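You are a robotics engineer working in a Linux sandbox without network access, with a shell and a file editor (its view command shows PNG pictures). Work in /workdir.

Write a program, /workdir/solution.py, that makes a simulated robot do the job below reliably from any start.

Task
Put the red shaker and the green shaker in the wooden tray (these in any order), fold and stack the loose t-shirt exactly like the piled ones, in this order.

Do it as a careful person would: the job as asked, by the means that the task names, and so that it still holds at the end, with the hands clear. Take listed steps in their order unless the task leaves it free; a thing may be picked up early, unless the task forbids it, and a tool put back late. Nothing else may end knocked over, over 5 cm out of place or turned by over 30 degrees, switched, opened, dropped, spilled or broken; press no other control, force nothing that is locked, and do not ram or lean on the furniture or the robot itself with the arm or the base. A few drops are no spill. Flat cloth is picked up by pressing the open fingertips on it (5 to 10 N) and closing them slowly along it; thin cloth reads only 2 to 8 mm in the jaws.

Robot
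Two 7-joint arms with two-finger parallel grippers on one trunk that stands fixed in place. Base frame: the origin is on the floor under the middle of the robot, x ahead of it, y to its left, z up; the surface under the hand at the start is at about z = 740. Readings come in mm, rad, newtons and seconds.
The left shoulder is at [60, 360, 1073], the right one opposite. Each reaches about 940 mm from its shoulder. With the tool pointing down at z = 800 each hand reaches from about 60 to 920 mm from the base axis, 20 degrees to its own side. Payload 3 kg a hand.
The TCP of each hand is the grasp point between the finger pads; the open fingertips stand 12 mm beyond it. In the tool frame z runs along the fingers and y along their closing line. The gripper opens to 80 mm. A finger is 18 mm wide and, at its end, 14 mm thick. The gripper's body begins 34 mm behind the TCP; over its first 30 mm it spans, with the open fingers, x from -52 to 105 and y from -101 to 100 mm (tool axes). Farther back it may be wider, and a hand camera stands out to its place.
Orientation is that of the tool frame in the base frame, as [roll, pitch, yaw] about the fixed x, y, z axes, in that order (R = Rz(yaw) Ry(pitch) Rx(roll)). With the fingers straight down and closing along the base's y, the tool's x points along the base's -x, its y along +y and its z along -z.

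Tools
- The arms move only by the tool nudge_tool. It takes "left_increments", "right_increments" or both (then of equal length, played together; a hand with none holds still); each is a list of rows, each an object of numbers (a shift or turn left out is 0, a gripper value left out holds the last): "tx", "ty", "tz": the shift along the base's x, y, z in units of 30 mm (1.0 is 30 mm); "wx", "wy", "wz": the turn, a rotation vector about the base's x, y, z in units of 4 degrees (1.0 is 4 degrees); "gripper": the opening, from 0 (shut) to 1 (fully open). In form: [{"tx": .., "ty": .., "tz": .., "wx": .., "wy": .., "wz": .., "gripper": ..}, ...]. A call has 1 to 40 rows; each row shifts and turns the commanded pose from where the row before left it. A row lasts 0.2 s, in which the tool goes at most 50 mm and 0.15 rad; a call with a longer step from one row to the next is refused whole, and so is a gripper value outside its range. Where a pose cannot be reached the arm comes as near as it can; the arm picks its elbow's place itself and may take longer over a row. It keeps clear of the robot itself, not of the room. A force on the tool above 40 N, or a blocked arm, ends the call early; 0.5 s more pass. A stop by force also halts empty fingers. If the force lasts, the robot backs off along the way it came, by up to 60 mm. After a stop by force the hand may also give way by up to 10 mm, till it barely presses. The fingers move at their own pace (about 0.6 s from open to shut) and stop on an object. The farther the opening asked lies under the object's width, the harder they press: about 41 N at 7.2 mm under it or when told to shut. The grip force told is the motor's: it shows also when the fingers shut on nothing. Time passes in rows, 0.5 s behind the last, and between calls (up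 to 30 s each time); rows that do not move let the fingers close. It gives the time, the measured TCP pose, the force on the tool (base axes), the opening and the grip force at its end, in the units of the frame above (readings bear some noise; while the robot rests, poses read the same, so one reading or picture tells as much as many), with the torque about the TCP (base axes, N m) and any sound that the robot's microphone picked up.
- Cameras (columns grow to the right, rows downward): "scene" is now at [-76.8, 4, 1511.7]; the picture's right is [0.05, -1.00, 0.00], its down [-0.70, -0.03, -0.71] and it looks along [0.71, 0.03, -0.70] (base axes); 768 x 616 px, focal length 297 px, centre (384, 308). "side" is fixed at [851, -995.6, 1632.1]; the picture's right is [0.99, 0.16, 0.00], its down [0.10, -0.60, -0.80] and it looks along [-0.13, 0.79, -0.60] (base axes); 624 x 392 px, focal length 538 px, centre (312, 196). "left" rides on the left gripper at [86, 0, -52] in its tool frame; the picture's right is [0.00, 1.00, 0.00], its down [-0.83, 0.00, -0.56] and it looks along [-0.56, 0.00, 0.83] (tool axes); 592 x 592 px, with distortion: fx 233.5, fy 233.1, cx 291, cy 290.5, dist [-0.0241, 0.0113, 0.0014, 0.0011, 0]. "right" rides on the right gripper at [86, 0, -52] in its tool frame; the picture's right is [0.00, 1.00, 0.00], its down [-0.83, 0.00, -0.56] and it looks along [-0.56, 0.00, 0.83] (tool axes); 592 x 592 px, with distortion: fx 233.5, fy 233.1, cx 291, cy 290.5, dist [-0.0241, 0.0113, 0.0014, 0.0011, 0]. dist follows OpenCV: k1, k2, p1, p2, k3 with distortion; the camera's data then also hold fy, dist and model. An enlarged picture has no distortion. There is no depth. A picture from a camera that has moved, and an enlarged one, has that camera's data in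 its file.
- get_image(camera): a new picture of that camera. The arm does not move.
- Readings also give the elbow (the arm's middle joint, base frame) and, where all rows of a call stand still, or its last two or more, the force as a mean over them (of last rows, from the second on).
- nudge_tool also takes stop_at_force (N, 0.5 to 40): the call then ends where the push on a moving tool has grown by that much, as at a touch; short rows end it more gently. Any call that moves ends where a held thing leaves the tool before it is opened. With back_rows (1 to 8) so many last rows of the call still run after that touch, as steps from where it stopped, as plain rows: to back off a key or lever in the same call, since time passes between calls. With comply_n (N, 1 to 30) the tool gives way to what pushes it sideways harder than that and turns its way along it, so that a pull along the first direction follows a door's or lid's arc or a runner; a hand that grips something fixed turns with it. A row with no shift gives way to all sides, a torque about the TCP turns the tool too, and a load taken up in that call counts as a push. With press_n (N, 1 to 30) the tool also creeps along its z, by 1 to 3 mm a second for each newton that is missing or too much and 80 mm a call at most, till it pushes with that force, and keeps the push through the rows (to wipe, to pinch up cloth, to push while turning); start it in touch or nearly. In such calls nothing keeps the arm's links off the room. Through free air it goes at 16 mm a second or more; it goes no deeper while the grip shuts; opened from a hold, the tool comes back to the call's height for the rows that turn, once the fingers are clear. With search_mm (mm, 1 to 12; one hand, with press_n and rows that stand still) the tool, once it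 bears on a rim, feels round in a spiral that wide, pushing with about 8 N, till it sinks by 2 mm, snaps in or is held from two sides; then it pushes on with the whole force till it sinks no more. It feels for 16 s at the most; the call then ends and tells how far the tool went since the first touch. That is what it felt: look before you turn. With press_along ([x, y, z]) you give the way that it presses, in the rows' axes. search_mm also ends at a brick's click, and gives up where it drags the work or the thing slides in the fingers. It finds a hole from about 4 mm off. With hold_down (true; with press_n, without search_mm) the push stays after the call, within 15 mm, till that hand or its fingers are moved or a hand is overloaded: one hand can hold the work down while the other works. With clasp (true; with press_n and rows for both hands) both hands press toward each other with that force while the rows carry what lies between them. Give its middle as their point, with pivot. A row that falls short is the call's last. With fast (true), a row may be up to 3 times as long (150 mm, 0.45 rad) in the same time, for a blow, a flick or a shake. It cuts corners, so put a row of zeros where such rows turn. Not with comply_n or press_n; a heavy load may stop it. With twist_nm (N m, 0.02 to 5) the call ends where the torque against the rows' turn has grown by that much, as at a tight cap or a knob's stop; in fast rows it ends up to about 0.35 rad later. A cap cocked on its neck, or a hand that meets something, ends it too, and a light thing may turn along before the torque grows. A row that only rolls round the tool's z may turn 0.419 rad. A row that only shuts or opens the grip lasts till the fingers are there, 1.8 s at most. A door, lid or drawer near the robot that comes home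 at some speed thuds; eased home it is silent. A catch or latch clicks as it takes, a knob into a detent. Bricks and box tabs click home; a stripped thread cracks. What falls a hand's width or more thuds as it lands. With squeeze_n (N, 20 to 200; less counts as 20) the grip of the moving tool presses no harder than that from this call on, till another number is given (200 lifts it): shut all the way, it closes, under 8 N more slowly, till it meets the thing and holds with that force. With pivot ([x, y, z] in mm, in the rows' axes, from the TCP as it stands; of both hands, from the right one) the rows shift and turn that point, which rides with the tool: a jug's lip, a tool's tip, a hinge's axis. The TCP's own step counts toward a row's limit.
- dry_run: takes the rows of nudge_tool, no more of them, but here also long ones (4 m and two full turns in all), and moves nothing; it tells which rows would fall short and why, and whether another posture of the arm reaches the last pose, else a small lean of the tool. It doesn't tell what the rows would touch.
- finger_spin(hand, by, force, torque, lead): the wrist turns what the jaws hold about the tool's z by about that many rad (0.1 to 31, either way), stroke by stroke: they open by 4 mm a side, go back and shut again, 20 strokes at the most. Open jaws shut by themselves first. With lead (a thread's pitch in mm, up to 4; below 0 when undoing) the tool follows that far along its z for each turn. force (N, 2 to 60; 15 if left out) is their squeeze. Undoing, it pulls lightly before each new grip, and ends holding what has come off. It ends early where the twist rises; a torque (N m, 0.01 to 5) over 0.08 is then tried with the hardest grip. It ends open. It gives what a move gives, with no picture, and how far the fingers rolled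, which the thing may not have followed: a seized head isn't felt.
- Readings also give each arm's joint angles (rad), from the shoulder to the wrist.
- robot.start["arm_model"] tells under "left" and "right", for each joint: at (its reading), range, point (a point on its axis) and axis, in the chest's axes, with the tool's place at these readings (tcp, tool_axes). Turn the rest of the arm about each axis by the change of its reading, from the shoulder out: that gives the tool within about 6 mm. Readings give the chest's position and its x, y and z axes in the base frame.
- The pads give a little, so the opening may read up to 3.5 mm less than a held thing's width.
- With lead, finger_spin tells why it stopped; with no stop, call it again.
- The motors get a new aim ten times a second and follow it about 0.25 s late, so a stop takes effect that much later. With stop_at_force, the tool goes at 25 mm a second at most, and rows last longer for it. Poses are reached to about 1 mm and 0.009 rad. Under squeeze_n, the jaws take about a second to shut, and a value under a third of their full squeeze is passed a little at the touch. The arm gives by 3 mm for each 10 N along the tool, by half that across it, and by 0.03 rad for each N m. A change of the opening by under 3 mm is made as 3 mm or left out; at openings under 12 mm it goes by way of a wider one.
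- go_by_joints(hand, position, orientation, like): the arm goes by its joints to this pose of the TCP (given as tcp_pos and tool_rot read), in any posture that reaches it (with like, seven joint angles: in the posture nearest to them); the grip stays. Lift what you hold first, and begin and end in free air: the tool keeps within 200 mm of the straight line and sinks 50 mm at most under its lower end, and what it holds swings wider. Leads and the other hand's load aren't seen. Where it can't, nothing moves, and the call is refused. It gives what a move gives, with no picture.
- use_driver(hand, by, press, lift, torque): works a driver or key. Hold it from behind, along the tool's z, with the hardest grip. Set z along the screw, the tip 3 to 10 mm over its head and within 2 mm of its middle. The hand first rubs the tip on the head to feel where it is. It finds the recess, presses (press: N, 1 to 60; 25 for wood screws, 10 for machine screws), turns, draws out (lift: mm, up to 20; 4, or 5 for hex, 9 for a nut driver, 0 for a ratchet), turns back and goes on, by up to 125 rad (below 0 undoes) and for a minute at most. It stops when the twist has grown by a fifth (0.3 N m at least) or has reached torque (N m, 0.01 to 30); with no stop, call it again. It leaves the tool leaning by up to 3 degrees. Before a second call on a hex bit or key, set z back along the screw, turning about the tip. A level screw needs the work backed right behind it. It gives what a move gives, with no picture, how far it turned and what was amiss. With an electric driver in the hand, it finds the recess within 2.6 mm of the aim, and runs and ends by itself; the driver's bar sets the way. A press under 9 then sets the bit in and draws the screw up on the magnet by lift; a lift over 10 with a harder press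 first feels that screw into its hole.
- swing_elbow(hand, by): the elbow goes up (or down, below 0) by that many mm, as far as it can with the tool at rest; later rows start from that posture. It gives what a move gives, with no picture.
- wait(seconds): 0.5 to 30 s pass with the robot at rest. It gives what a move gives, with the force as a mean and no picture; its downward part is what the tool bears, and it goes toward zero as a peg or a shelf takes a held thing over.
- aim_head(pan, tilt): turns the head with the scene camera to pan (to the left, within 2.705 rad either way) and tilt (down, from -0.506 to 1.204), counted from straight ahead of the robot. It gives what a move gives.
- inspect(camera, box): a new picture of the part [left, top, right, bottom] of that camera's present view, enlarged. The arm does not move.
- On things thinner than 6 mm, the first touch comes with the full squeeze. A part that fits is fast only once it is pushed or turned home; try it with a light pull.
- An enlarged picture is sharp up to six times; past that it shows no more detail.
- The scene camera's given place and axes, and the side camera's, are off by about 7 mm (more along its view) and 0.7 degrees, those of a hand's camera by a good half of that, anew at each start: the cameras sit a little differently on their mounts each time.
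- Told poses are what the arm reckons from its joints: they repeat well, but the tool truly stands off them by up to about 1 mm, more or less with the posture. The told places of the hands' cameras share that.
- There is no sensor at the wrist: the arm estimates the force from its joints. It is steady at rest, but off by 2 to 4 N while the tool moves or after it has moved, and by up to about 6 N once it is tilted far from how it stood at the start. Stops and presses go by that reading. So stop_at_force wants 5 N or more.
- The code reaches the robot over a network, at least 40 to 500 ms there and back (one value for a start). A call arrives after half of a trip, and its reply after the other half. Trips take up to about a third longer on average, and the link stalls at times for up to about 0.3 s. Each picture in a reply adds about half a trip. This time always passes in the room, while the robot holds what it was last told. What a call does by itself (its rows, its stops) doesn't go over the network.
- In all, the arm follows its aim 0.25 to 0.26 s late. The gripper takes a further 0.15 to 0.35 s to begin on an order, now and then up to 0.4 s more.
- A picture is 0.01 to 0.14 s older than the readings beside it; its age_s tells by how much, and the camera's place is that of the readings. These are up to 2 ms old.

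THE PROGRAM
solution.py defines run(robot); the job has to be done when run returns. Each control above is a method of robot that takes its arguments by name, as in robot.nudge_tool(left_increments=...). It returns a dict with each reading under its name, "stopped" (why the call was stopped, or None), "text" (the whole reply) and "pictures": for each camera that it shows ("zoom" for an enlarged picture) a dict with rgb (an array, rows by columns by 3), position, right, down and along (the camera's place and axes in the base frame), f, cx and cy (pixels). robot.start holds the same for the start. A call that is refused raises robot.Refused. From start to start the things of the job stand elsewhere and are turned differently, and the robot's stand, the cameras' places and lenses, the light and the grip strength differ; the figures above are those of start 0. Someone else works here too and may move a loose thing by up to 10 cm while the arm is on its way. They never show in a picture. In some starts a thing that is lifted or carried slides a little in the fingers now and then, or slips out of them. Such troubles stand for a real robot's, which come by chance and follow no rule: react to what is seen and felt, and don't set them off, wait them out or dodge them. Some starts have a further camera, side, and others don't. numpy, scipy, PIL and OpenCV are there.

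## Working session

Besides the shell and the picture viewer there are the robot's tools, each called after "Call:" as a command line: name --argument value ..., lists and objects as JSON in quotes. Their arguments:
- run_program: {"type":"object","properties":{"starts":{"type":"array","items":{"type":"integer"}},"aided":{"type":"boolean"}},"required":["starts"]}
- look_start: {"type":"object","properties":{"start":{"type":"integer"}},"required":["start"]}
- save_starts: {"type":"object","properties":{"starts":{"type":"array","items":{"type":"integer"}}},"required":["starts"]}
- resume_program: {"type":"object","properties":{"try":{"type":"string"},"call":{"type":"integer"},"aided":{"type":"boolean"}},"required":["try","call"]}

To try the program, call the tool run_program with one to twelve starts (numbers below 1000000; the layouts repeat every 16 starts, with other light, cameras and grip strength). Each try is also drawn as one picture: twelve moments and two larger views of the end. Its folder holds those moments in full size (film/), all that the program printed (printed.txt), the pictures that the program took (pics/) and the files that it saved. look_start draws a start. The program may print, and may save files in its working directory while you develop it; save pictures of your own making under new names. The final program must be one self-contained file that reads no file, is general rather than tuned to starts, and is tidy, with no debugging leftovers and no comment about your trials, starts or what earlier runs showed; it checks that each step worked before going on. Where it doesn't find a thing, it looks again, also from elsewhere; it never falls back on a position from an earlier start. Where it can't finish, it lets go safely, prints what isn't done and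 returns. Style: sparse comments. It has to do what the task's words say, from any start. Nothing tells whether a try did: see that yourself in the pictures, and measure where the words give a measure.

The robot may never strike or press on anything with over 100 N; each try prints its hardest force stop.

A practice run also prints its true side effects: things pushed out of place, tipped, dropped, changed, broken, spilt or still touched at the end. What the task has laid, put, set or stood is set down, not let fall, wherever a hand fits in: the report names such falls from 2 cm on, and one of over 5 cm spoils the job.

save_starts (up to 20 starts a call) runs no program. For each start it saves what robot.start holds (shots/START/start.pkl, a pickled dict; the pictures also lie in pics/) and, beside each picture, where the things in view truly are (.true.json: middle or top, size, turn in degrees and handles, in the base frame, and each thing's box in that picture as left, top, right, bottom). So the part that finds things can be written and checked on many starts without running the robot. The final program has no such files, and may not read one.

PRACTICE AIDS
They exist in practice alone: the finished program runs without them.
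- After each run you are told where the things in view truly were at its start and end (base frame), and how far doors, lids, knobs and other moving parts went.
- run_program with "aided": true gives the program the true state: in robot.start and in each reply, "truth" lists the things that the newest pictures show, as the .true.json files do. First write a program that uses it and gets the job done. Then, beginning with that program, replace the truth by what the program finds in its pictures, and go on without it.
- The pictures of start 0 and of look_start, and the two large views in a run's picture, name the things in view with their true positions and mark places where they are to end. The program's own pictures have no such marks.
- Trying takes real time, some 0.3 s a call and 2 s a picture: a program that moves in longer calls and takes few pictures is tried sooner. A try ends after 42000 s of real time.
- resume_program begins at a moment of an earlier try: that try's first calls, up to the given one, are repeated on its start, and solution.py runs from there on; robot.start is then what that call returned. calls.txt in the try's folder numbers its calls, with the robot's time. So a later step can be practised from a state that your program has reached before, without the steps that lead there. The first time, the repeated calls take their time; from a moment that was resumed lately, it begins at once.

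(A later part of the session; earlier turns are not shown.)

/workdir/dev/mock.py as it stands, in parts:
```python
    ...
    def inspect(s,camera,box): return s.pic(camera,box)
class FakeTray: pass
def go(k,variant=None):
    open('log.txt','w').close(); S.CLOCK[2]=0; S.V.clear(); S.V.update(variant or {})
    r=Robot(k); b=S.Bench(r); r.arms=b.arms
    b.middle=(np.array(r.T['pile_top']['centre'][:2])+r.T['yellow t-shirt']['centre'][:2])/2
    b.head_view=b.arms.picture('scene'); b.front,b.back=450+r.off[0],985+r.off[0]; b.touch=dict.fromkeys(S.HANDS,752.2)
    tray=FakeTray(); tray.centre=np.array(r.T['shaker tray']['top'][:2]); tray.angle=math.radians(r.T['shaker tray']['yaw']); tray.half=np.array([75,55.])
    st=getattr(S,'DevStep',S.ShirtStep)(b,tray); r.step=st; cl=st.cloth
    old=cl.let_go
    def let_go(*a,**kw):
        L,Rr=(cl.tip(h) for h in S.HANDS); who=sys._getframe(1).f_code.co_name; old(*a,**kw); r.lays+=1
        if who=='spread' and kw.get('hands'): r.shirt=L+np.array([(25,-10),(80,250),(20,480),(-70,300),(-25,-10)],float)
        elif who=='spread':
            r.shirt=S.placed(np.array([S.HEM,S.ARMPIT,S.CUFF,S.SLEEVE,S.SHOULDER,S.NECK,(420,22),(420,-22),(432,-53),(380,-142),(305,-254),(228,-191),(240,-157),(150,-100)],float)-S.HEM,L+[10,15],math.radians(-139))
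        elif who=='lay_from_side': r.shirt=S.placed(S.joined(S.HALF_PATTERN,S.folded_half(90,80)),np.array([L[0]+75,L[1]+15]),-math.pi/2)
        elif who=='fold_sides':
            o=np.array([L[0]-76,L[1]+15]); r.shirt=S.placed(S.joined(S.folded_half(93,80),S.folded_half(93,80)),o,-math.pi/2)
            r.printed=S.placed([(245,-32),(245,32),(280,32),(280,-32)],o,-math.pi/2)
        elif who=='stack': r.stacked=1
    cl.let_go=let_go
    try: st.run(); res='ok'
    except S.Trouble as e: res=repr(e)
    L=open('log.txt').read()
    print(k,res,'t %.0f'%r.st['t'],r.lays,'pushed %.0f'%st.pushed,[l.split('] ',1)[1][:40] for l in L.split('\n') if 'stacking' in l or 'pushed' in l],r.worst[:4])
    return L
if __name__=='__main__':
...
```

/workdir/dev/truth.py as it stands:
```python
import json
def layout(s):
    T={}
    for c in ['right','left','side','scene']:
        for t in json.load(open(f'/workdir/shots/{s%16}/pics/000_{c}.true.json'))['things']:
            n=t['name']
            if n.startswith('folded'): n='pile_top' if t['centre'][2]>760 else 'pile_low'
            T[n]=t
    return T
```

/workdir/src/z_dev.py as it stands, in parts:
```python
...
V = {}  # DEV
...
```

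```bash
cd /workdir && sed -i 's/^class FakeTray: pass/class FakeTray: room=S.Tray.room/' dev/mock.py && python3 dev/mock.py 0
```

```text
0 Trouble('the t-shirt could not be folded neatly') t 1639 56 pushed 0 [] []
[5.8|0] travel left [ 330.  600. 1120.    0.    0.    0.] [-0.32 -0.6  -0.35  2.5  -0.23  1.1  -0.53]  [0. 0. 0. 0. 0. 0.]
[8.8|0] travel right [ 330. -600. 1120.    0.    0.    0.] [-0.32 -0.6  -0.35  2.5  -0.23  1.1  -0.53]  [0. 0. 0. 0. 0. 0.]
[12.1|0] travel right [ 530.06 -227.8  1036.14    3.25    0.44    0.11] [ 0.27 -0.19  0.    2.24  0.    1.1  -2.98]  [ 0.  0.  0.  0.  0. -0.]
[16.3|0] travel right [ 330. -600. 1120.    0.    0.    0.] [-0.32 -0.6  -0.35  2.5  -0.23  1.1  -0.53]  [0. 0. 0. 0. 0. 0.]
[16.6|0] pile [ 598.92 -229.74] -0.07263623155861998 [101.88  94.33] 33.0 room -129.26789521528403 584.0 mark [-58.65  -0.34]
[16.9|0] follow [ 598.65 -229.73   -0.07] 2.703612936119281
[16.9|0] fit any score 327 origin [421.95  85.71] angle 37 matched 0.20 area 33
[19.9|0] travel left [ 731.27  179.37 1040.     -3.25    0.      0.  ] [ 0.26  0.47  0.    1.48  0.    1.1  -2.98]  [ 0.  0.  0.  0. -0. -0.]
[21.1|0] tips [array([815.,  77.]), array([732.,  61.]), array([651., 118.]), array([625., 215.]), array([704., 309.]), array([810., 227.]), array([781., 274.])] shoulder
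[24.1|0] travel left [797.63  90.35 912.2   -3.49  -0.     0.  ] [ 0.35  0.75  0.    1.07  0.    1.1  -3.14]  [ 0.  0.  0.  0.  0. -0.]
[26.5|0] down l[798.  90. 748.] o50.0 f0 F[0. 0. 0.]
[28.4|0] shut l[798.  90. 748.] o5.0 f0 F[0. 0. 0.]
[45.7|1] travel left [ 330.  600. 1120.    0.    0.    0.] [-0.32 -0.6  -0.35  2.5  -0.23  1.1  -0.53]  [0. 0. 0. 0. 0. 0.]
[46.0|1] follow [ 598.65 -229.73   -0.07] 2.703612936119281
[46.0|1] ends [array([640., -93.]), array([594., -92.]), array([548., 219.]), array([635., 388.])]
[49.0|1] travel left [634.58 373.73 912.2   -1.59  -0.    -0.  ] [-0.02  0.08  0.    2.03  0.    1.1  -1.61]  [0. 0. 0. 0. 0. 0.]
[52.0|1] travel right [627.69 -77.64 912.2    1.56   0.     0.  ] [ 0.46  0.27  0.    1.76  0.    1.1  -1.09]  [ 0.  0.  0.  0. -0. -0.]
[53.9|1] down l[635. 374. 759.] o40.0 f0 F[0. 0. 0.] r[628. -78. 759.] o46.0 f0 F[0. 0. 0.]
[55.8|1] shut l[635. 374. 759.] o5.0 f0 F[0. 0. 0.] r[628. -78. 759.] o5.0 f0 F[0. 0. 0.]
[59.4|1] taut 451.42134126959974 -> 501.4213412695998 l[ 435.  467. 1122.] o5.0 f0 F[0. 0. 0.] r[ 435.  -34. 1122.] o5.0 f0 F[0. 0. 0.]
[72.1|1] travel left [ 330.  600. 1120.    0.    0.    0.] [-0.32 -0.6  -0.35  2.5  -0.23  1.1  -0.53]  [0. 0. 0. 0. 0. 0.]
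[75.1|1] travel right [ 330. -600. 1120.    0.    0.    0.] [-0.32 -0.6  -0.35  2.5  -0.23  1.1  -0.53]  [0. 0. 0. 0. 0. 0.]
[75.4|1] follow [ 598.65 -229.73   -0.07] 2.703612936119281
[75.4|1] fit any score 585 origin [687.8  588.54] angle 221 matched 0.35 area 73
[78.4|1] travel left [ 574.02  397.31 1040.     -2.91    0.      0.  ] [-0.07 -0.1   0.    2.19  0.    1.1  -2.98]  [ 0.  0.  0.  0. -0. -0.]
[79.6|1] tips [array([620., 200.]), array([458., 248.]), array([785., 472.]), array([641., 292.]), array([461., 558.])] shoulders 0
[82.6|1] travel left [609.4  219.08 912.2   -3.39  -0.     0.  ] [ 0.25  0.06  0.    2.07  0.    1.1  -3.14]  [ 0.  0.  0.  0. -0.  0.]
[85.0|1] down l[609. 219. 748.] o50.0 f0 F[0. 0. 0.]
[86.9|1] shut l[609. 219. 748.] o5.0 f0 F[0. 0. 0.]
[104.0|1] travel left [ 330.  600. 1120.    0.    0.    0.] [-0.32 -0.6  -0.35  2.5  -0.23  1.1  -0.53]  [0. 0. 0. 0. 0. 0.]
[104.3|1] follow [ 598.65 -229.73   -0.07] 2.703612936119281
[104.3|1] ends [array([640., -93.]), array([594., -92.]), array([548., 219.]), array([635., 388.])]
[107.3|1] travel left [634.58 373.73 912.2   -1.59  -0.    -0.  ] [-0.02  0.08  0.    2.03  0.    1.1  -1.61]  [0. 0. 0. 0. 0. 0.]
[110.3|1] travel right [627.69 -77.64 912.2    1.56   0.     0.  ] [ 0.46  0.27  0.    1.76  0.    1.1  -1.09]  [ 0.  0.  0.  0. -0. -0.]
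[112.2|1] down l[635. 374. 759.] o40.0 f0 F[0. 0. 0.] r[628. -78. 759.] o46.0 f0 F[0. 0. 0.]
[114.1|1] shut l[635. 374. 759.] o5.0 f0 F[0. 0. 0.] r[628. -78. 759.] o5.0 f0 F[0. 0. 0.]
[117.7|2] taut 451.42134126959974 -> 501.4213412695998 l[ 435.  467. 1122.] o5.0 f0 F[0. 0. 0.] r[ 435.  -34. 1122.] o5.0 f0 F[0. 0. 0.]
[130.4|2] travel left [ 330.  600. 1120.    0.    0.    0.] [-0.32 -0.6  -0.35  2.5  -0.23  1.1  -0.53]  [0. 0. 0. 0. 0. 0.]
[133.4|2] travel right [ 330. -600. 1120.    0.    0.    0.] [-0.32 -0.6  -0.35  2.5  -0.23  1.1  -0.53]  [0. 0. 0. 0. 0. 0.]
[133.7|2] follow [ 598.65 -229.73   -0.07] 2.703612936119281
[133.7|2] fit any score 585 origin [687.8  588.54] angle 221 matched 0.35 area 73
[136.7|2] travel left [ 574.02  397.31 1040.     -2.91    0.      0.  ] [-0.07 -0.1   0.    2.19  0.    1.1  -2.98]  [ 0.  0.  0.  0. -0. -0.]
[137.9|2] tips [array([620., 200.]), array([458., 248.]), array([785., 472.]), array([641., 292.]), array([461., 558.])] shoulders 0
[140.9|2] travel left [609.4  219.08 912.2   -3.39  -0.     0.  ] [ 0.25  0.06  0.    2.07  0.    1.1  -3.14]  [ 0.  0.  0.  0. -0.  0.]
[143.3|2] down l[609. 219. 748.] o50.0 f0 F[0. 0. 0.]
[145.2|2] shut l[609. 219. 748.] o5.0 f0 F[0. 0. 0.]
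[162.3|2] travel left [ 330.  600. 1120.    0.    0.    0.] [-0.32 -0.6  -0.35  2.5  -0.23  1.1  -0.53]  [0. 0. 0. 0. 0. 0.]
[162.6|2] follow [ 598.65 -229.73   -0.07] 2.703612936119281
[162.6|2] ends [array([640., -93.]), array([594., -92.]), array([548., 219.]), array([635., 388.])]
[165.6|2] travel left [634.58 373.73 912.2   -1.59  -0.    -0.  ] [-0.02  0.08  0.    2.03  0.    1.1  -1.61]  [0. 0. 0. 0. 0. 0.]
[168.6|2] travel right [627.69 -77.64 912.2    1.56   0.     0.  ] [ 0.46  0.27  0.    1.76  0.    1.1  -1.09]  [ 0.  0.  0.  0. -0. -0.]
[170.5|2] down l[635. 374. 759.] o40.0 f0 F[0. 0. 0.] r[628. -78. 759.] o46.0 f0 F[0. 0. 0.]
[172.4|2] shut l[635. 374. 759.] o5.0 f0 F[0. 0. 0.] r[628. -78. 759.] o5.0 f0 F[0. 0. 0.]
[176.0|2] taut 451.42134126959974 -> 501.4213412695998 l[ 435.  467. 1122.] o5.0 f0 F[0. 0. 0.] r[ 435.  -34. 1122.] o5.0 f0 F[0. 0. 0.]
[188.7|2] travel left [ 330.  600. 1120.    0.    0.    0.] [-0.32 -0.6  -0.35  2.5  -0.23  1.1  -0.53]  [0. 0. 0. 0. 0. 0.]
[191.7|2] travel right [ 330. -600. 1120.    0.    0.    0.] [-0.32 -0.6  -0.35  2.5  -0.23  1.1  -0.53]  [0. 0. 0. 0. 0. 0.]
[192.0|2] follow [ 598.65 -229.73   -0.07] 2.703612936119281
[192.0|3] fit any score 585 origin [687.8  588.54] angle 221 matched 0.35 area 73
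[195.0|3] travel left [ 574.02  397.31 1040.     -2.91    0.      0.  ] [-0.07 -0.1   0.    2.19  0.    1.1  -2.98]  [ 0.  0.  0.  0. -0. -0.]
[196.2|3] tips [array([620., 200.]), array([458., 248.]), array([785., 472.]), array([641., 292.]), array([461., 558.])] shoulders 0
[199.2|3] travel left [609.4  219.08 912.2   -3.39  -0.     0.  ] [ 0.25  0.06  0.    2.07  0.    1.1  -3.14]  [ 0.  0.  0.  0. -0.  0.]
[201.6|3] down l[609. 219. 748.] o50.0 f0 F[0. 0. 0.]
[203.5|3] shut l[609. 219. 748.] o5.0 f0 F[0. 0. 0.]
[220.6|3] travel left [ 330.  600. 1120.    0.    0.    0.] [-0.32 -0.6  -0.35  2.5  -0.23  1.1  -0.53]  [0. 0. 0. 0. 0. 0.]
[220.9|3] follow [ 598.65 -229.73   -0.07] 2.703612936119281
[220.9|3] ends [array([640., -93.]), array([594., -92.]), array([548., 219.]), array([635., 388.])]
[223.9|3] travel left [634.58 373.73 912.2   -1.59  -0.    -0.  ] [-0.02  0.08  0.    2.03  0.    1.1  -1.61]  [0. 0. 0. 0. 0. 0.]
[226.9|3] travel right [627.69 -77.64 912.2    1.56   0.     0.  ] [ 0.46  0.27  0.    1.76  0.    1.1  -1.09]  [ 0.  0.  0.  0. -0. -0.]
[228.8|3] down l[635. 374. 759.] o40.0 f0 F[0. 0. 0.] r[628. -78. 759.] o46.0 f0 F[0. 0. 0.]
[230.7|3] shut l[635. 374. 759.] o5.0 f0 F[0. 0. 0.] r[628. -78. 759.] o5.0 f0 F[0. 0. 0.]
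[234.3|3] taut 451.42134126959974 -> 501.4213412695998 l[ 435.  467. 1122.] o5.0 f0 F[0. 0. 0.] r[ 435.  -34. 1122.] o5.0 f0 F[0. 0. 0.]
[247.0|3] travel left [ 330.  600. 1120.    0.    0.    0.] [-0.32 -0.6  -0.35  2.5  -0.23  1.1  -0.53]  [0. 0. 0. 0. 0. 0.]
[250.0|3] travel right [ 330. -600. 1120.    0.    0.    0.] [-0.32 -0.6  -0.35  2.5  -0.23  1.1  -0.53]  [0. 0. 0. 0. 0. 0.]
[250.3|3] follow [ 598.65 -229.73   -0.07] 2.703612936119281
[250.3|4] fit any score 585 origin [687.8  588.54] angle 221 matched 0.35 area 73
[253.3|4] travel left [ 574.02  397.31 1040.     -2.91    0.      0.  ] [-0.07 -0.1   0.    2.19  0.    1.1  -2.98]  [ 0.  0.  0.  0. -0. -0.]
[254.5|4] tips [array([620., 200.]), array([458., 248.]), array([785., 472.]), array([641., 292.]), array([461., 558.])] shoulders 0
[257.5|4] travel left [609.4  219.08 912.2   -3.39  -0.     0.  ] [ 0.25  0.06  0.    2.07  0.    1.1  -3.14]  [ 0.  0.  0.  0. -0.  0.]
[259.9|4] down l[609. 219. 748.] o50.0 f0 F[0. 0. 0.]
[261.8|4] shut l[609. 219. 748.] o5.0 f0 F[0. 0. 0.]
[278.9|4] travel left [ 330.  600. 1120.    0.    0.    0.] [-0.32 -0.6  -0.35  2.5  -0.23  1.1  -0.53]  [0. 0. 0. 0. 0. 0.]
[279.2|4] follow [ 598.65 -229.73   -0.07] 2.703612936119281
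[279.2|4] ends [array([640., -93.]), array([594., -92.]), array([548., 219.]), array([635., 388.])]
[282.2|4] travel left [634.58 373.73 912.2   -1.59  -0.    -0.  ] [-0.02  0.08  0.    2.03  0.    1.1  -1.61]  [0. 0. 0. 0. 0. 0.]
[285.2|4] travel right [627.69 -77.64 912.2    1.56   0.     0.  ] [ 0.46  0.27  0.    1.76  0.    1.1  -1.09]  [ 0.  0.  0.  0. -0. -0.]
[287.1|4] down l[635. 374. 759.] o40.0 f0 F[0. 0. 0.] r[628. -78. 759.] o46.0 f0 F[0. 0. 0.]
[289.0|4] shut l[635. 374. 759.] o5.0 f0 F[0. 0. 0.] r[628. -78. 759.] o5.0 f0 F[0. 0. 0.]
[292.6|4] taut 451.42134126959974 -> 501.4213412695998 l[ 435.  467. 1122.] o5.0 f0 F[0. 0. 0.] r[ 435.  -34. 1122.] o5.0 f0 F[0. 0. 0.]
[305.3|4] travel left [ 330.  600. 1120.    0.    0.    0.] [-0.32 -0.6  -0.35  2.5  -0.23  1.1  -0.53]  [0. 0. 0. 0. 0. 0.]
[308.3|4] travel right [ 330. -600. 1120.    0.    0.    0.] [-0.32 -0.6  -0.35  2.5  -0.23  1.1  -0.53]  [0. 0. 0. 0. 0. 0.]
[308.6|4] follow [ 598.65 -229.73   -0.07] 2.703612936119281
[308.6|5] fit any score 585 origin [687.8  588.54] angle 221 matched 0.35 area 73
[311.6|5] travel left [ 574.02  397.31 1040.     -2.91    0.      0.  ] [-0.07 -0.1   0.    2.19  0.    1.1  -2.98]  [ 0.  0.  0.  0. -0. -0.]
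[312.8|5] tips [array([620., 200.]), array([458., 248.]), array([785., 472.]), array([641., 292.]), array([461., 558.])] shoulders 0
[315.8|5] travel left [609.4  219.08 912.2   -3.39  -0.     0.  ] [ 0.25  0.06  0.    2.07  0.    1.1  -3.14]  [ 0.  0.  0.  0. -0.  0.]
[318.2|5] down l[609. 219. 748.] o50.0 f0 F[0. 0. 0.]
[320.1|5] shut l[609. 219. 748.] o5.0 f0 F[0. 0. 0.]
[337.2|5] travel left [ 330.  600. 1120.    0.    0.    0.] [-0.32 -0.6  -0.35  2.5  -0.23  1.1  -0.53]  [0. 0. 0. 0. 0. 0.]
[337.5|5] follow [ 598.65 -229.73   -0.07] 2.703612936119281
[337.5|5] ends [array([640., -93.]), array([594., -92.]), array([548., 219.]), array([635., 388.])]
[340.5|5] travel left [634.58 373.73 912.2   -1.59  -0.    -0.  ] [-0.02  0.08  0.    2.03  0.    1.1  -1.61]  [0. 0. 0. 0. 0. 0.]
[343.5|5] travel right [627.69 -77.64 912.2    1.56   0.     0.  ] [ 0.46  0.27  0.    1.76  0.    1.1  -1.09]  [ 0.  0.  0.  0. -0. -0.]
[345.4|5] down l[635. 374. 759.] o40.0 f0 F[0. 0. 0.] r[628. -78. 759.] o46.0 f0 F[0. 0. 0.]
[347.3|5] shut l[635. 374. 759.] o5.0 f0 F[0. 0. 0.] r[628. -78. 759.] o5.0 f0 F[0. 0. 0.]
[350.9|5] taut 451.42134126959974 -> 501.4213412695998 l[ 435.  467. 1122.] o5.0 f0 F[0. 0. 0.] r[ 435.  -34. 1122.] o5.0 f0 F[0. 0. 0.]
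[363.6|5] travel left [ 330.  600. 1120.    0.    0.    0.] [-0.32 -0.6  -0.35  2.5  -0.23  1.1  -0.53]  [0. 0. 0. 0. 0. 0.]
[366.6|5] travel right [ 330. -600. 1120.    0.    0.    0.] [-0.32 -0.6  -0.35  2.5  -0.23  1.1  -0.53]  [0. 0. 0. 0. 0. 0.]
[366.9|5] follow [ 598.65 -229.73   -0.07] 2.703612936119281
[366.9|6] fit any score 585 origin [687.8  588.54] angle 221 matched 0.35 area 73
[369.9|6] travel left [ 574.02  397.31 1040.     -2.91    0.      0.  ] [-0.07 -0.1   0.    2.19  0.    1.1  -2.98]  [ 0.  0.  0.  0. -0. -0.]
[371.1|6] tips [array([620., 200.]), array([458., 248.]), array([785., 472.]), array([641., 292.]), array([461., 558.])] shoulders 0
[374.1|6] travel left [609.4  219.08 912.2   -3.39  -0.     0.  ] [ 0.25  0.06  0.    2.07  0.    1.1  -3.14]  [ 0.  0.  0.  0. -0.  0.]
[376.5|6] down l[609. 219. 748.] o50.0 f0 F[0. 0. 0.]
[378.4|6] shut l[609. 219. 748.] o5.0 f0 F[0. 0. 0.]
[395.5|6] travel left [ 330.  600. 1120.    0.    0.    0.] [-0.32 -0.6  -0.35  2.5  -0.23  1.1  -0.53]  [0. 0. 0. 0. 0. 0.]
[395.8|6] follow [ 598.65 -229.73   -0.07] 2.703612936119281
[395.8|6] ends [array([640., -93.]), array([594., -92.]), array([548., 219.]), array([635., 388.])]
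[398.8|6] travel left [634.58 373.73 912.2   -1.59  -0.    -0.  ] [-0.02  0.08  0.    2.03  0.    1.1  -1.61]  [0. 0. 0. 0. 0. 0.]
[401.8|6] travel right [627.69 -77.64 912.2    1.56   0.     0.  ] [ 0.46  0.27  0.    1.76  0.    1.1  -1.09]  [ 0.  0.  0.  0. -0. -0.]
[403.7|6] down l[635. 374. 759.] o40.0 f0 F[0. 0. 0.] r[628. -78. 759.] o46.0 f0 F[0. 0. 0.]
[405.6|6] shut l[635. 374. 759.] o5.0 f0 F[0. 0. 0.] r[628. -78. 759.] o5.0 f0 F[0. 0. 0.]
[409.2|6] taut 451.42134126959974 -> 501.4213412695998 l[ 435.  467. 1122.] o5.0 f0 F[0. 0. 0.] r[ 435.  -34. 1122.] o5.0 f0 F[0. 0. 0.]
[421.9|6] travel left [ 330.  600. 1120.    0.    0.    0.] [-0.32 -0.6  -0.35  2.5  -0.23  1.1  -0.53]  [0. 0. 0. 0. 0. 0.]
[424.9|6] travel right [ 330. -600. 1120.    0.    0.    0.] [-0.32 -0.6  -0.35  2.5  -0.23  1.1  -0.53]  [0. 0. 0. 0. 0. 0.]
[425.2|6] follow [ 598.65 -229.73   -0.07] 2.703612936119281
[425.2|6] fit any score 585 origin [687.8  588.54] angle 221 matched 0.35 area 73
[428.2|7] travel left [ 574.02  397.31 1040.     -2.91    0.      0.  ] [-0.07 -0.1   0.    2.19  0.    1.1  -2.98]  [ 0.  0.  0.  0. -0. -0.]
[429.4|7] tips [array([620., 200.]), array([458., 248.]), array([785., 472.]), array([641., 292.]), array([461., 558.])] shoulders 0
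[432.4|7] travel left [609.4  219.08 912.2   -3.39  -0.     0.  ] [ 0.25  0.06  0.    2.07  0.    1.1  -3.14]  [ 0.  0.  0.  0. -0.  0.]
[434.8|7] down l[609. 219. 748.] o50.0 f0 F[0. 0. 0.]
[436.7|7] shut l[609. 219. 748.] o5.0 f0 F[0. 0. 0.]
[453.8|7] travel left [ 330.  600. 1120.    0.    0.    0.] [-0.32 -0.6  -0.35  2.5  -0.23  1.1  -0.53]  [0. 0. 0. 0. 0. 0.]
[454.1|7] follow [ 598.65 -229.73   -0.07] 2.703612936119281
[454.1|7] ends [array([640., -93.]), array([594., -92.]), array([548., 219.]), array([635., 388.])]
[457.1|7] travel left [634.58 373.73 912.2   -1.59  -0.    -0.  ] [-0.02  0.08  0.    2.03  0.    1.1  -1.61]  [0. 0. 0. 0. 0. 0.]
[460.1|7] travel right [627.69 -77.64 912.2    1.56   0.     0.  ] [ 0.46  0.27  0.    1.76  0.    1.1  -1.09]  [ 0.  0.  0.  0. -0. -0.]
[462.0|7] down l[635. 374. 759.] o40.0 f0 F[0. 0. 0.] r[628. -78. 759.] o46.0 f0 F[0. 0. 0.]
[463.9|7] shut l[635. 374. 759.] o5.0 f0 F[0. 0. 0.] r[628. -78. 759.] o5.0 f0 F[0. 0. 0.]
[467.5|7] taut 451.42134126959974 -> 501.4213412695998 l[ 435.  467. 1122.] o5.0 f0 F[0. 0. 0.] r[ 435.  -34. 1122.] o5.0 f0 F[0. 0. 0.]
[480.2|7] travel left [ 330.  600. 1120.    0.    0.    0.] [-0.32 -0.6  -0.35  2.5  -0.23  1.1  -0.53]  [0. 0. 0. 0. 0. 0.]
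[483.2|7] travel right [ 330. -600. 1120.    0.    0.    0.] [-0.32 -0.6  -0.35  2.5  -0.23  1.1  -0.53]  [0. 0. 0. 0. 0. 0.]
< truncated lines 143-341 >
...  [ 0.  0.  0.  0. -0. -0.]
[1161.6|17] down l[635. 374. 759.] o40.0 f0 F[0. 0. 0.] r[628. -78. 759.] o46.0 f0 F[0. 0. 0.]
[1163.5|17] shut l[635. 374. 759.] o5.0 f0 F[0. 0. 0.] r[628. -78. 759.] o5.0 f0 F[0. 0. 0.]
[1167.1|17] taut 451.42134126959974 -> 501.4213412695998 l[ 435.  467. 1122.] o5.0 f0 F[0. 0. 0.] r[ 435.  -34. 1122.] o5.0 f0 F[0. 0. 0.]
[1179.8|17] travel left [ 330.  600. 1120.    0.    0.    0.] [-0.32 -0.6  -0.35  2.5  -0.23  1.1  -0.53]  [0. 0. 0. 0. 0. 0.]
[1182.8|17] travel right [ 330. -600. 1120.    0.    0.    0.] [-0.32 -0.6  -0.35  2.5  -0.23  1.1  -0.53]  [0. 0. 0. 0. 0. 0.]
[1183.1|17] follow [ 598.65 -229.73   -0.07] 2.703612936119281
[1183.1|17] fit any score 585 origin [687.8  588.54] angle 221 matched 0.35 area 73
[1186.1|17] travel left [ 574.02  397.31 1040.     -2.91    0.      0.  ] [-0.07 -0.1   0.    2.19  0.    1.1  -2.98]  [ 0.  0.  0.  0. -0. -0.]
[1187.3|18] tips [array([620., 200.]), array([458., 248.]), array([785., 472.]), array([641., 292.]), array([461., 558.])] shoulders 0
[1190.3|18] travel left [609.4  219.08 912.2   -3.39  -0.     0.  ] [ 0.25  0.06  0.    2.07  0.    1.1  -3.14]  [ 0.  0.  0.  0. -0.  0.]
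[1192.7|18] down l[609. 219. 748.] o50.0 f0 F[0. 0. 0.]
[1194.6|18] shut l[609. 219. 748.] o5.0 f0 F[0. 0. 0.]
[1211.7|18] travel left [ 330.  600. 1120.    0.    0.    0.] [-0.32 -0.6  -0.35  2.5  -0.23  1.1  -0.53]  [0. 0. 0. 0. 0. 0.]
[1212.0|18] follow [ 598.65 -229.73   -0.07] 2.703612936119281
[1212.0|18] ends [array([640., -93.]), array([594., -92.]), array([548., 219.]), array([635., 388.])]
[1215.0|18] travel left [634.58 373.73 912.2   -1.59  -0.    -0.  ] [-0.02  0.08  0.    2.03  0.    1.1  -1.61]  [0. 0. 0. 0. 0. 0.]
[1218.0|18] travel right [627.69 -77.64 912.2    1.56   0.     0.  ] [ 0.46  0.27  0.    1.76  0.    1.1  -1.09]  [ 0.  0.  0.  0. -0. -0.]
[1219.9|18] down l[635. 374. 759.] o40.0 f0 F[0. 0. 0.] r[628. -78. 759.] o46.0 f0 F[0. 0. 0.]
[1221.8|18] shut l[635. 374. 759.] o5.0 f0 F[0. 0. 0.] r[628. -78. 759.] o5.0 f0 F[0. 0. 0.]
[1225.4|18] taut 451.42134126959974 -> 501.4213412695998 l[ 435.  467. 1122.] o5.0 f0 F[0. 0. 0.] r[ 435.  -34. 1122.] o5.0 f0 F[0. 0. 0.]
[1238.1|18] travel left [ 330.  600. 1120.    0.    0.    0.] [-0.32 -0.6  -0.35  2.5  -0.23  1.1  -0.53]  [0. 0. 0. 0. 0. 0.]
[1241.1|18] travel right [ 330. -600. 1120.    0.    0.    0.] [-0.32 -0.6  -0.35  2.5  -0.23  1.1  -0.53]  [0. 0. 0. 0. 0. 0.]
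[1241.4|18] follow [ 598.65 -229.73   -0.07] 2.703612936119281
[1241.4|18] fit any score 585 origin [687.8  588.54] angle 221 matched 0.35 area 73
[1244.4|18] travel left [ 574.02  397.31 1040.     -2.91    0.      0.  ] [-0.07 -0.1   0.    2.19  0.    1.1  -2.98]  [ 0.  0.  0.  0. -0. -0.]
[1245.6|18] tips [array([620., 200.]), array([458., 248.]), array([785., 472.]), array([641., 292.]), array([461., 558.])] shoulders 0
[1248.6|18] travel left [609.4  219.08 912.2   -3.39  -0.     0.  ] [ 0.25  0.06  0.    2.07  0.    1.1  -3.14]  [ 0.  0.  0.  0. -0.  0.]
[1251.0|18] down l[609. 219. 748.] o50.0 f0 F[0. 0. 0.]
[1252.9|18] shut l[609. 219. 748.] o5.0 f0 F[0. 0. 0.]
[1270.0|18] travel left [ 330.  600. 1120.    0.    0.    0.] [-0.32 -0.6  -0.35  2.5  -0.23  1.1  -0.53]  [0. 0. 0. 0. 0. 0.]
[1270.3|18] follow [ 598.65 -229.73   -0.07] 2.703612936119281
[1270.3|19] ends [array([640., -93.]), array([594., -92.]), array([548., 219.]), array([635., 388.])]
[1273.3|19] travel left [634.58 373.73 912.2   -1.59  -0.    -0.  ] [-0.02  0.08  0.    2.03  0.    1.1  -1.61]  [0. 0. 0. 0. 0. 0.]
[1276.3|19] travel right [627.69 -77.64 912.2    1.56   0.     0.  ] [ 0.46  0.27  0.    1.76  0.    1.1  -1.09]  [ 0.  0.  0.  0. -0. -0.]
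[1278.2|19] down l[635. 374. 759.] o40.0 f0 F[0. 0. 0.] r[628. -78. 759.] o46.0 f0 F[0. 0. 0.]
[1280.1|19] shut l[635. 374. 759.] o5.0 f0 F[0. 0. 0.] r[628. -78. 759.] o5.0 f0 F[0. 0. 0.]
[1283.7|19] taut 451.42134126959974 -> 501.4213412695998 l[ 435.  467. 1122.] o5.0 f0 F[0. 0. 0.] r[ 435.  -34. 1122.] o5.0 f0 F[0. 0. 0.]
[1296.4|19] travel left [ 330.  600. 1120.    0.    0.    0.] [-0.32 -0.6  -0.35  2.5  -0.23  1.1  -0.53]  [0. 0. 0. 0. 0. 0.]
[1299.4|19] travel right [ 330. -600. 1120.    0.    0.    0.] [-0.32 -0.6  -0.35  2.5  -0.23  1.1  -0.53]  [0. 0. 0. 0. 0. 0.]
[1299.7|19] follow [ 598.65 -229.73   -0.07] 2.703612936119281
[1299.7|19] fit any score 585 origin [687.8  588.54] angle 221 matched 0.35 area 73
[1302.7|19] travel left [ 574.02  397.31 1040.     -2.91    0.      0.  ] [-0.07 -0.1   0.    2.19  0.    1.1  -2.98]  [ 0.  0.  0.  0. -0. -0.]
[1303.9|19] tips [array([620., 200.]), array([458., 248.]), array([785., 472.]), array([641., 292.]), array([461., 558.])] shoulders 0
[1306.9|19] travel left [609.4  219.08 912.2   -3.39  -0.     0.  ] [ 0.25  0.06  0.    2.07  0.    1.1  -3.14]  [ 0.  0.  0.  0. -0.  0.]
[1309.3|19] down l[609. 219. 748.] o50.0 f0 F[0. 0. 0.]
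[1311.2|19] shut l[609. 219. 748.] o5.0 f0 F[0. 0. 0.]
[1328.3|19] travel left [ 330.  600. 1120.    0.    0.    0.] [-0.32 -0.6  -0.35  2.5  -0.23  1.1  -0.53]  [0. 0. 0. 0. 0. 0.]
[1328.6|19] follow [ 598.65 -229.73   -0.07] 2.703612936119281
[1328.6|19] ends [array([640., -93.]), array([594., -92.]), array([548., 219.]), array([635., 388.])]
[1331.6|19] travel left [634.58 373.73 912.2   -1.59  -0.    -0.  ] [-0.02  0.08  0.    2.03  0.    1.1  -1.61]  [0. 0. 0. 0. 0. 0.]
[1334.6|19] travel right [627.69 -77.64 912.2    1.56   0.     0.  ] [ 0.46  0.27  0.    1.76  0.    1.1  -1.09]  [ 0.  0.  0.  0. -0. -0.]
[1336.5|19] down l[635. 374. 759.] o40.0 f0 F[0. 0. 0.] r[628. -78. 759.] o46.0 f0 F[0. 0. 0.]
[1338.4|19] shut l[635. 374. 759.] o5.0 f0 F[0. 0. 0.] r[628. -78. 759.] o5.0 f0 F[0. 0. 0.]
[1342.0|19] taut 451.42134126959974 -> 501.4213412695998 l[ 435.  467. 1122.] o5.0 f0 F[0. 0. 0.] r[ 435.  -34. 1122.] o5.0 f0 F[0. 0. 0.]
[1354.7|20] travel left [ 330.  600. 1120.    0.    0.    0.] [-0.32 -0.6  -0.35  2.5  -0.23  1.1  -0.53]  [0. 0. 0. 0. 0. 0.]
[1357.7|20] travel right [ 330. -600. 1120.    0.    0.    0.] [-0.32 -0.6  -0.35  2.5  -0.23  1.1  -0.53]  [0. 0. 0. 0. 0. 0.]
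[1358.0|20] follow [ 598.65 -229.73   -0.07] 2.703612936119281
[1358.0|20] fit any score 585 origin [687.8  588.54] angle 221 matched 0.35 area 73
[1361.0|20] travel left [ 574.02  397.31 1040.     -2.91    0.      0.  ] [-0.07 -0.1   0.    2.19  0.    1.1  -2.98]  [ 0.  0.  0.  0. -0. -0.]
[1362.2|20] tips [array([620., 200.]), array([458., 248.]), array([785., 472.]), array([641., 292.]), array([461., 558.])] shoulders 0
[1365.2|20] travel left [609.4  219.08 912.2   -3.39  -0.     0.  ] [ 0.25  0.06  0.    2.07  0.    1.1  -3.14]  [ 0.  0.  0.  0. -0.  0.]
[1367.6|20] down l[609. 219. 748.] o50.0 f0 F[0. 0. 0.]
[1369.5|20] shut l[609. 219. 748.] o5.0 f0 F[0. 0. 0.]
[1386.6|20] travel left [ 330.  600. 1120.    0.    0.    0.] [-0.32 -0.6  -0.35  2.5  -0.23  1.1  -0.53]  [0. 0. 0. 0. 0. 0.]
[1386.9|20] follow [ 598.65 -229.73   -0.07] 2.703612936119281
[1386.9|20] ends [array([640., -93.]), array([594., -92.]), array([548., 219.]), array([635., 388.])]
[1389.9|20] travel left [634.58 373.73 912.2   -1.59  -0.    -0.  ] [-0.02  0.08  0.    2.03  0.    1.1  -1.61]  [0. 0. 0. 0. 0. 0.]
[1392.9|20] travel right [627.69 -77.64 912.2    1.56   0.     0.  ] [ 0.46  0.27  0.    1.76  0.    1.1  -1.09]  [ 0.  0.  0.  0. -0. -0.]
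[1394.8|20] down l[635. 374. 759.] o40.0 f0 F[0. 0. 0.] r[628. -78. 759.] o46.0 f0 F[0. 0. 0.]
[1396.7|20] shut l[635. 374. 759.] o5.0 f0 F[0. 0. 0.] r[628. -78. 759.] o5.0 f0 F[0. 0. 0.]
[1400.3|20] taut 451.42134126959974 -> 501.4213412695998 l[ 435.  467. 1122.] o5.0 f0 F[0. 0. 0.] r[ 435.  -34. 1122.] o5.0 f0 F[0. 0. 0.]
[1413.0|20] travel left [ 330.  600. 1120.    0.    0.    0.] [-0.32 -0.6  -0.35  2.5  -0.23  1.1  -0.53]  [0. 0. 0. 0. 0. 0.]
[1416.0|20] travel right [ 330. -600. 1120.    0.    0.    0.] [-0.32 -0.6  -0.35  2.5  -0.23  1.1  -0.53]  [0. 0. 0. 0. 0. 0.]
[1416.3|20] follow [ 598.65 -229.73   -0.07] 2.703612936119281
[1416.3|21] fit any score 585 origin [687.8  588.54] angle 221 matched 0.35 area 73
[1419.3|21] travel left [ 574.02  397.31 1040.     -2.91    0.      0.  ] [-0.07 -0.1   0.    2.19  0.    1.1  -2.98]  [ 0.  0.  0.  0. -0. -0.]
[1420.5|21] tips [array([620., 200.]), array([458., 248.]), array([785., 472.]), array([641., 292.]), array([461., 558.])] shoulders 0
[1423.5|21] travel left [609.4  219.08 912.2   -3.39  -0.     0.  ] [ 0.25  0.06  0.    2.07  0.    1.1  -3.14]  [ 0.  0.  0.  0. -0.  0.]
[1425.9|21] down l[609. 219. 748.] o50.0 f0 F[0. 0. 0.]
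[1427.8|21] shut l[609. 219. 748.] o5.0 f0 F[0. 0. 0.]
[1444.9|21] travel left [ 330.  600. 1120.    0.    0.    0.] [-0.32 -0.6  -0.35  2.5  -0.23  1.1  -0.53]  [0. 0. 0. 0. 0. 0.]
[1445.2|21] follow [ 598.65 -229.73   -0.07] 2.703612936119281
[1445.2|21] ends [array([640., -93.]), array([594., -92.]), array([548., 219.]), array([635., 388.])]
[1448.2|21] travel left [634.58 373.73 912.2   -1.59  -0.    -0.  ] [-0.02  0.08  0.    2.03  0.    1.1  -1.61]  [0. 0. 0. 0. 0. 0.]
[1451.2|21] travel right [627.69 -77.64 912.2    1.56   0.     0.  ] [ 0.46  0.27  0.    1.76  0.    1.1  -1.09]  [ 0.  0.  0.  0. -0. -0.]
[1453.1|21] down l[635. 374. 759.] o40.0 f0 F[0. 0. 0.] r[628. -78. 759.] o46.0 f0 F[0. 0. 0.]
[1455.0|21] shut l[635. 374. 759.] o5.0 f0 F[0. 0. 0.] r[628. -78. 759.] o5.0 f0 F[0. 0. 0.]
[1458.6|21] taut 451.42134126959974 -> 501.4213412695998 l[ 435.  467. 1122.] o5.0 f0 F[0. 0. 0.] r[ 435.  -34. 1122.] o5.0 f0 F[0. 0. 0.]
[1471.3|21] travel left [ 330.  600. 1120.    0.    0.    0.] [-0.32 -0.6  -0.35  2.5  -0.23  1.1  -0.53]  [0. 0. 0. 0. 0. 0.]
[1474.3|21] travel right [ 330. -600. 1120.    0.    0.    0.] [-0.32 -0.6  -0.35  2.5  -0.23  1.1  -0.53]  [0. 0. 0. 0. 0. 0.]
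[1474.6|21] follow [ 598.65 -229.73   -0.07] 2.703612936119281
[1474.6|22] fit any score 585 origin [687.8  588.54] angle 221 matched 0.35 area 73
[1477.6|22] travel left [ 574.02  397.31 1040.     -2.91    0.      0.  ] [-0.07 -0.1   0.    2.19  0.    1.1  -2.98]  [ 0.  0.  0.  0. -0. -0.]
[1478.8|22] tips [array([620., 200.]), array([458., 248.]), array([785., 472.]), array([641., 292.]), array([461., 558.])] shoulders 0
[1481.8|22] travel left [609.4  219.08 912.2   -3.39  -0.     0.  ] [ 0.25  0.06  0.    2.07  0.    1.1  -3.14]  [ 0.  0.  0.  0. -0.  0.]
[1484.2|22] down l[609. 219. 748.] o50.0 f0 F[0. 0. 0.]
[1486.1|22] shut l[609. 219. 748.] o5.0 f0 F[0. 0. 0.]
[1503.2|22] travel left [ 330.  600. 1120.    0.    0.    0.] [-0.32 -0.6  -0.35  2.5  -0.23  1.1  -0.53]  [0. 0. 0. 0. 0. 0.]
[1503.5|22] follow [ 598.65 -229.73   -0.07] 2.703612936119281
[1503.5|22] ends [array([640., -93.]), array([594., -92.]), array([548., 219.]), array([635., 388.])]
[1506.5|22] travel left [634.58 373.73 912.2   -1.59  -0.    -0.  ] [-0.02  0.08  0.    2.03  0.    1.1  -1.61]  [0. 0. 0. 0. 0. 0.]
[1509.5|22] travel right [627.69 -77.64 912.2    1.56   0.     0.  ] [ 0.46  0.27  0.    1.76  0.    1.1  -1.09]  [ 0.  0.  0.  0. -0. -0.]
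[1511.4|22] down l[635. 374. 759.] o40.0 f0 F[0. 0. 0.] r[628. -78. 759.] o46.0 f0 F[0. 0. 0.]
[1513.3|22] shut l[635. 374. 759.] o5.0 f0 F[0. 0. 0.] r[628. -78. 759.] o5.0 f0 F[0. 0. 0.]
[1516.9|22] taut 451.42134126959974 -> 501.4213412695998 l[ 435.  467. 1122.] o5.0 f0 F[0. 0. 0.] r[ 435.  -34. 1122.] o5.0 f0 F[0. 0. 0.]
[1529.6|22] travel left [ 330.  600. 1120.    0.    0.    0.] [-0.32 -0.6  -0.35  2.5  -0.23  1.1  -0.53]  [0. 0. 0. 0. 0. 0.]
[1532.6|22] travel right [ 330. -600. 1120.    0.    0.    0.] [-0.32 -0.6  -0.35  2.5  -0.23  1.1  -0.53]  [0. 0. 0. 0. 0. 0.]
[1532.9|22] follow [ 598.65 -229.73   -0.07] 2.703612936119281
[1532.9|22] fit any score 585 origin [687.8  588.54] angle 221 matched 0.35 area 73
[1535.9|22] travel left [ 574.02  397.31 1040.     -2.91    0.      0.  ] [-0.07 -0.1   0.    2.19  0.    1.1  -2.98]  [ 0.  0.  0.  0. -0. -0.]
[1537.1|22] tips [array([620., 200.]), array([458., 248.]), array([785., 472.]), array([641., 292.]), array([461., 558.])] shoulders 0
[1540.1|22] travel left [609.4  219.08 912.2   -3.39  -0.     0.  ] [ 0.25  0.06  0.    2.07  0.    1.1  -3.14]  [ 0.  0.  0.  0. -0.  0.]
[1542.5|22] down l[609. 219. 748.] o50.0 f0 F[0. 0. 0.]
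[1544.4|22] shut l[609. 219. 748.] o5.0 f0 F[0. 0. 0.]
[1561.5|22] travel left [ 330.  600. 1120.    0.    0.    0.] [-0.32 -0.6  -0.35  2.5  -0.23  1.1  -0.53]  [0. 0. 0. 0. 0. 0.]
[1561.8|23] follow [ 598.65 -229.73   -0.07] 2.703612936119281
[1561.8|23] ends [array([640., -93.]), array([594., -92.]), array([548., 219.]), array([635., 388.])]
[1564.8|23] travel left [634.58 373.73 912.2   -1.59  -0.    -0.  ] [-0.02  0.08  0.    2.03  0.    1.1  -1.61]  [0. 0. 0. 0. 0. 0.]
[1567.8|23] travel right [627.69 -77.64 912.2    1.56   0.     0.  ] [ 0.46  0.27  0.    1.76  0.    1.1  -1.09]  [ 0.  0.  0.  0. -0. -0.]
[1569.7|23] down l[635. 374. 759.] o40.0 f0 F[0. 0. 0.] r[628. -78. 759.] o46.0 f0 F[0. 0. 0.]
[1571.6|23] shut l[635. 374. 759.] o5.0 f0 F[0. 0. 0.] r[628. -78. 759.] o5.0 f0 F[0. 0. 0.]
[1575.2|23] taut 451.42134126959974 -> 501.4213412695998 l[ 435.  467. 1122.] o5.0 f0 F[0. 0. 0.] r[ 435.  -34. 1122.] o5.0 f0 F[0. 0. 0.]
[1587.9|23] travel left [ 330.  600. 1120.    0.    0.    0.] [-0.32 -0.6  -0.35  2.5  -0.23  1.1  -0.53]  [0. 0. 0. 0. 0. 0.]
[1590.9|23] travel right [ 330. -600. 1120.    0.    0.    0.] [-0.32 -0.6  -0.35  2.5  -0.23  1.1  -0.53]  [0. 0. 0. 0. 0. 0.]
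[1591.2|23] follow [ 598.65 -229.73   -0.07] 2.703612936119281
[1591.2|23] fit any score 585 origin [687.8  588.54] angle 221 matched 0.35 area 73
[1594.2|23] travel left [ 574.02  397.31 1040.     -2.91    0.      0.  ] [-0.07 -0.1   0.    2.19  0.    1.1  -2.98]  [ 0.  0.  0.  0. -0. -0.]
[1595.4|23] tips [array([620., 200.]), array([458., 248.]), array([785., 472.]), array([641., 292.]), array([461., 558.])] shoulders 0
[1598.4|23] travel left [609.4  219.08 912.2   -3.39  -0.     0.  ] [ 0.25  0.06  0.    2.07  0.    1.1  -3.14]  [ 0.  0.  0.  0. -0.  0.]
[1600.8|23] down l[609. 219. 748.] o50.0 f0 F[0. 0. 0.]
[1602.7|23] shut l[609. 219. 748.] o5.0 f0 F[0. 0. 0.]
[1619.8|23] travel left [ 330.  600. 1120.    0.    0.    0.] [-0.32 -0.6  -0.35  2.5  -0.23  1.1  -0.53]  [0. 0. 0. 0. 0. 0.]
[1620.1|23] follow [ 598.65 -229.73   -0.07] 2.703612936119281
[1620.1|23] ends [array([640., -93.]), array([594., -92.]), array([548., 219.]), array([635., 388.])]
[1623.1|23] travel left [634.58 373.73 912.2   -1.59  -0.    -0.  ] [-0.02  0.08  0.    2.03  0.    1.1  -1.61]  [0. 0. 0. 0. 0. 0.]
[1626.1|23] travel right [627.69 -77.64 912.2    1.56   0.     0.  ] [ 0.46  0.27  0.    1.76  0.    1.1  -1.09]  [ 0.  0.  0.  0. -0. -0.]
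[1628.0|23] down l[635. 374. 759.] o40.0 f0 F[0. 0. 0.] r[628. -78. 759.] o46.0 f0 F[0. 0. 0.]
[1629.9|23] shut l[635. 374. 759.] o5.0 f0 F[0. 0. 0.] r[628. -78. 759.] o5.0 f0 F[0. 0. 0.]
[1633.5|23] taut 451.42134126959974 -> 501.4213412695998 l[ 435.  467. 1122.] o5.0 f0 F[0. 0. 0.] r[ 435.  -34. 1122.] o5.0 f0 F[0. 0. 0.]
```

```bash
cd /workdir && python3 - <<'EOF'
p='/workdir/dev/mock.py'; s=open(p).read()
s=s.replace("(150,-100)],float)-S.HEM,L+[10,15]","(150,-100)],float)*[1,-1]-[0,-155],L+[10,15]")
s=s.replace("S.V.update(variant or {})","S.V.update(rounds=6); S.V.update(variant or {})")
s=s.replace("""for l in L.split('\\n') if ' None' not in l))""","""for l in L.split('\\n')[:200] if not any(w in l for w in (' None','travel','follow','down','shut'))))""")
open(p,'w').write(s)
EOF
python3 dev/mock.py 4 | head -60 | cut -c1-220
```

```text
4 Trouble('the t-shirt could not be folded neatly') t 309 8 pushed 0 ['pushed 130 None [0. 0. 0. 0. 0. 0.] r[ 5', 'pushed 130 None [0. 0. 0. 0. 0. 0.] r[ 5', 'pushed 130 None [0. 0. 0. 0. 0. 0.] r[ 5'] [{'left hits': (0,
[17.6|0] pile [ 505.5  -555.48] 0.008760133590199549 [100.51  94.78] 34.0 room -459.94252976918403 284.5 mark [-58.64  -0.16]
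[17.9|0] fit any score 330 origin [ 271.97 -268.66] angle 37 matched 0.20 area 33
[22.1|15] tips [array([ 662., -279.]), array([ 583., -290.]), array([ 501., -234.]), array([ 476., -135.]), array([553., -43.]), array([ 660., -125.]), array([627., -74.]
[48.4|15] ends [array([ 544., -335.]), array([ 494., -337.]), array([448., -30.]), array([540., 141.])]
[61.8|15] taut 446.81394659318886 -> 496.8139465931888 l[ 370.  187. 1122.] o5.0 f0 F[0. 0. 0.] r[ 370. -309. 1122.] o5.0 f0 F[0. 0. 0.]
[65.5|15]   !! {'left hits': (0, array([715.  , 177.47, 770.2 ,  -1.57,   0.  ,  -0.  ]))}
[77.2|15] fit any score 1140 origin [826.45  75.08] angle 221 matched 0.69 area 115
[77.2|15] side 1 [  1.    0.    0.    0.  380.4] False
[77.2|15] side -1 [  1.     0.4    0.99   0.   356.42] False
[92.2|16] stretched 380.7163255603239 -> 395.0 {'right': 26.0, 'left': 30} l[ 707.  140. 1124.] o5.0 f0 F[0. 0. 0.] r[ 707. -256. 1124.] o5.0 f0 F[0. 0. 0.]
[92.5|16] fit hanging score 1567 origin [1034.49  154.73] angle -90 matched 1.00 area 109
[92.5|16] hanging print 473 [259.96  -3.8 ] holds [[15.0, 77.0], [410.0, 78.0]] beyond 3 low edge [-153.3  -153.26 -153.51]
[108.3|16] fit any score 1019 origin [476.79 154.29] angle 270 matched 0.62 area 109
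[108.3|16] side 1 [  1.     1.     1.     0.   381.34] True
[108.3|16] side -1 [  0.41   0.49   0.     0.02 379.65] False
[122.7|16] stretched 381.3397466822524 -> 395.0 {'right': 26.0, 'left': 44} l[ 692.  140. 1109.] o5.0 f0 F[0. 0. 0.] r[ 692. -256. 1109.] o5.0 f0 F[0. 0. 0.]
[123.0|16] fit hanging score 1427 origin [1019.14  154.77] angle -90 matched 1.00 area 109
[123.0|16] hanging print 0  holds [[15.0, 78.0], [410.0, 78.0]] beyond 3 low edge [-152.92 -153.64 -153.86]
[138.8|17] fit any score 1019 origin [476.79 154.29] angle 270 matched 0.62 area 109
[138.8|17] side 1 [  1.     1.     1.     0.   381.34] True
[138.8|17] side -1 [  0.41   0.49   0.     0.02 379.65] False
[153.2|17] stretched 381.3397466822524 -> 395.0 {'right': 26.0, 'left': 44} l[ 692.  140. 1109.] o5.0 f0 F[0. 0. 0.] r[ 692. -256. 1109.] o5.0 f0 F[0. 0. 0.]
[153.5|17] fit hanging score 1566 origin [1019.14  154.77] angle -90 matched 1.00 area 109
[153.5|17] hanging print 486 [260.27  -4.1 ] holds [[15.0, 78.0], [410.0, 78.0]] beyond 3 low edge [-152.92 -153.64 -153.86]
[171.5|17] fit strip score 1334 origin [567.46 154.68] angle -90 matched 0.99 area 73
[171.5|17] widths [(10, np.float64(-92.0), np.float64(92.0)), (65, np.float64(-90.0), np.float64(90.0)), (120, np.float64(-88.0), np.float64(89.0)), (175, np.float64(-87.
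[194.8|18] fit strip score 1334 origin [567.46 154.68] angle -90 matched 0.99 area 73
[194.8|18] widths [(10, np.float64(-92.0), np.float64(92.0)), (65, np.float64(-90.0), np.float64(90.0)), (120, np.float64(-88.0), np.float64(89.0)), (175, np.float64(-87.
[210.9|18] fit strip score 1334 origin [567.46 154.68] angle -90 matched 0.99 area 73
[210.9|18] widths [(10, np.float64(-92.0), np.float64(92.0)), (65, np.float64(-90.0), np.float64(90.0)), (120, np.float64(-88.0), np.float64(89.0)), (175, np.float64(-87.
[227.0|18] fit strip score 1334 origin [567.46 154.68] angle -90 matched 0.99 area 73
[227.0|18] widths [(10, np.float64(-92.0), np.float64(92.0)), (65, np.float64(-90.0), np.float64(90.0)), (120, np.float64(-88.0), np.float64(89.0)), (175, np.float64(-87.
[227.3|19] fit any score 524 origin [570.65 154.32] angle 270 matched 0.24 area 74
[231.5|33] tips [array([ 494., -265.]), array([ 650., -263.]), array([483., 154.]), array([662., 151.])] shoulders 0
[258.7|33] ends [array([ 544., -335.]), array([ 494., -337.]), array([ 607., -119.]), array([448., -29.]), array([540., 140.])]
[272.1|33] taut 446.7002378079611 -> 496.7002378079611 l[ 370.  187. 1122.] o5.0 f0 F[0. 0. 0.] r[ 370. -309. 1122.] o5.0 f0 F[0. 0. 0.]
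[275.8|33]   !! {'left hits': (0, array([715.  , 177.42, 770.2 ,  -1.57,   0.  ,  -0.  ]))}
[287.5|34] fit any score 1151 origin [826.45  75.08] angle 221 matched 0.69 area 115
[287.5|34] side 1 [  1.    0.    0.    0.  380.4] False
[287.5|34] side -1 [  1.     0.4    0.99   0.   356.42] False
[302.5|34] stretched 380.7163255603239 -> 395.0 {'right': 26.0, 'left': 30} l[ 707.  140. 1124.] o5.0 f0 F[0. 0. 0.] r[ 707. -256. 1124.] o5.0 f0 F[0. 0. 0.]
[302.8|34] fit hanging score 1567 origin [1034.49  154.73] angle -90 matched 1.00 area 109
[302.8|34] hanging print 473 [259.96  -3.8 ] holds [[15.0, 77.0], [410.0, 78.0]] beyond 3 low edge [-153.3  -153.26 -153.51]
/workdir/dev/mock.py:52: RuntimeWarning: invalid value encountered in cast
  cv2.fillPoly(im,[p.project(pts).round().astype(np.int32)],col)
```

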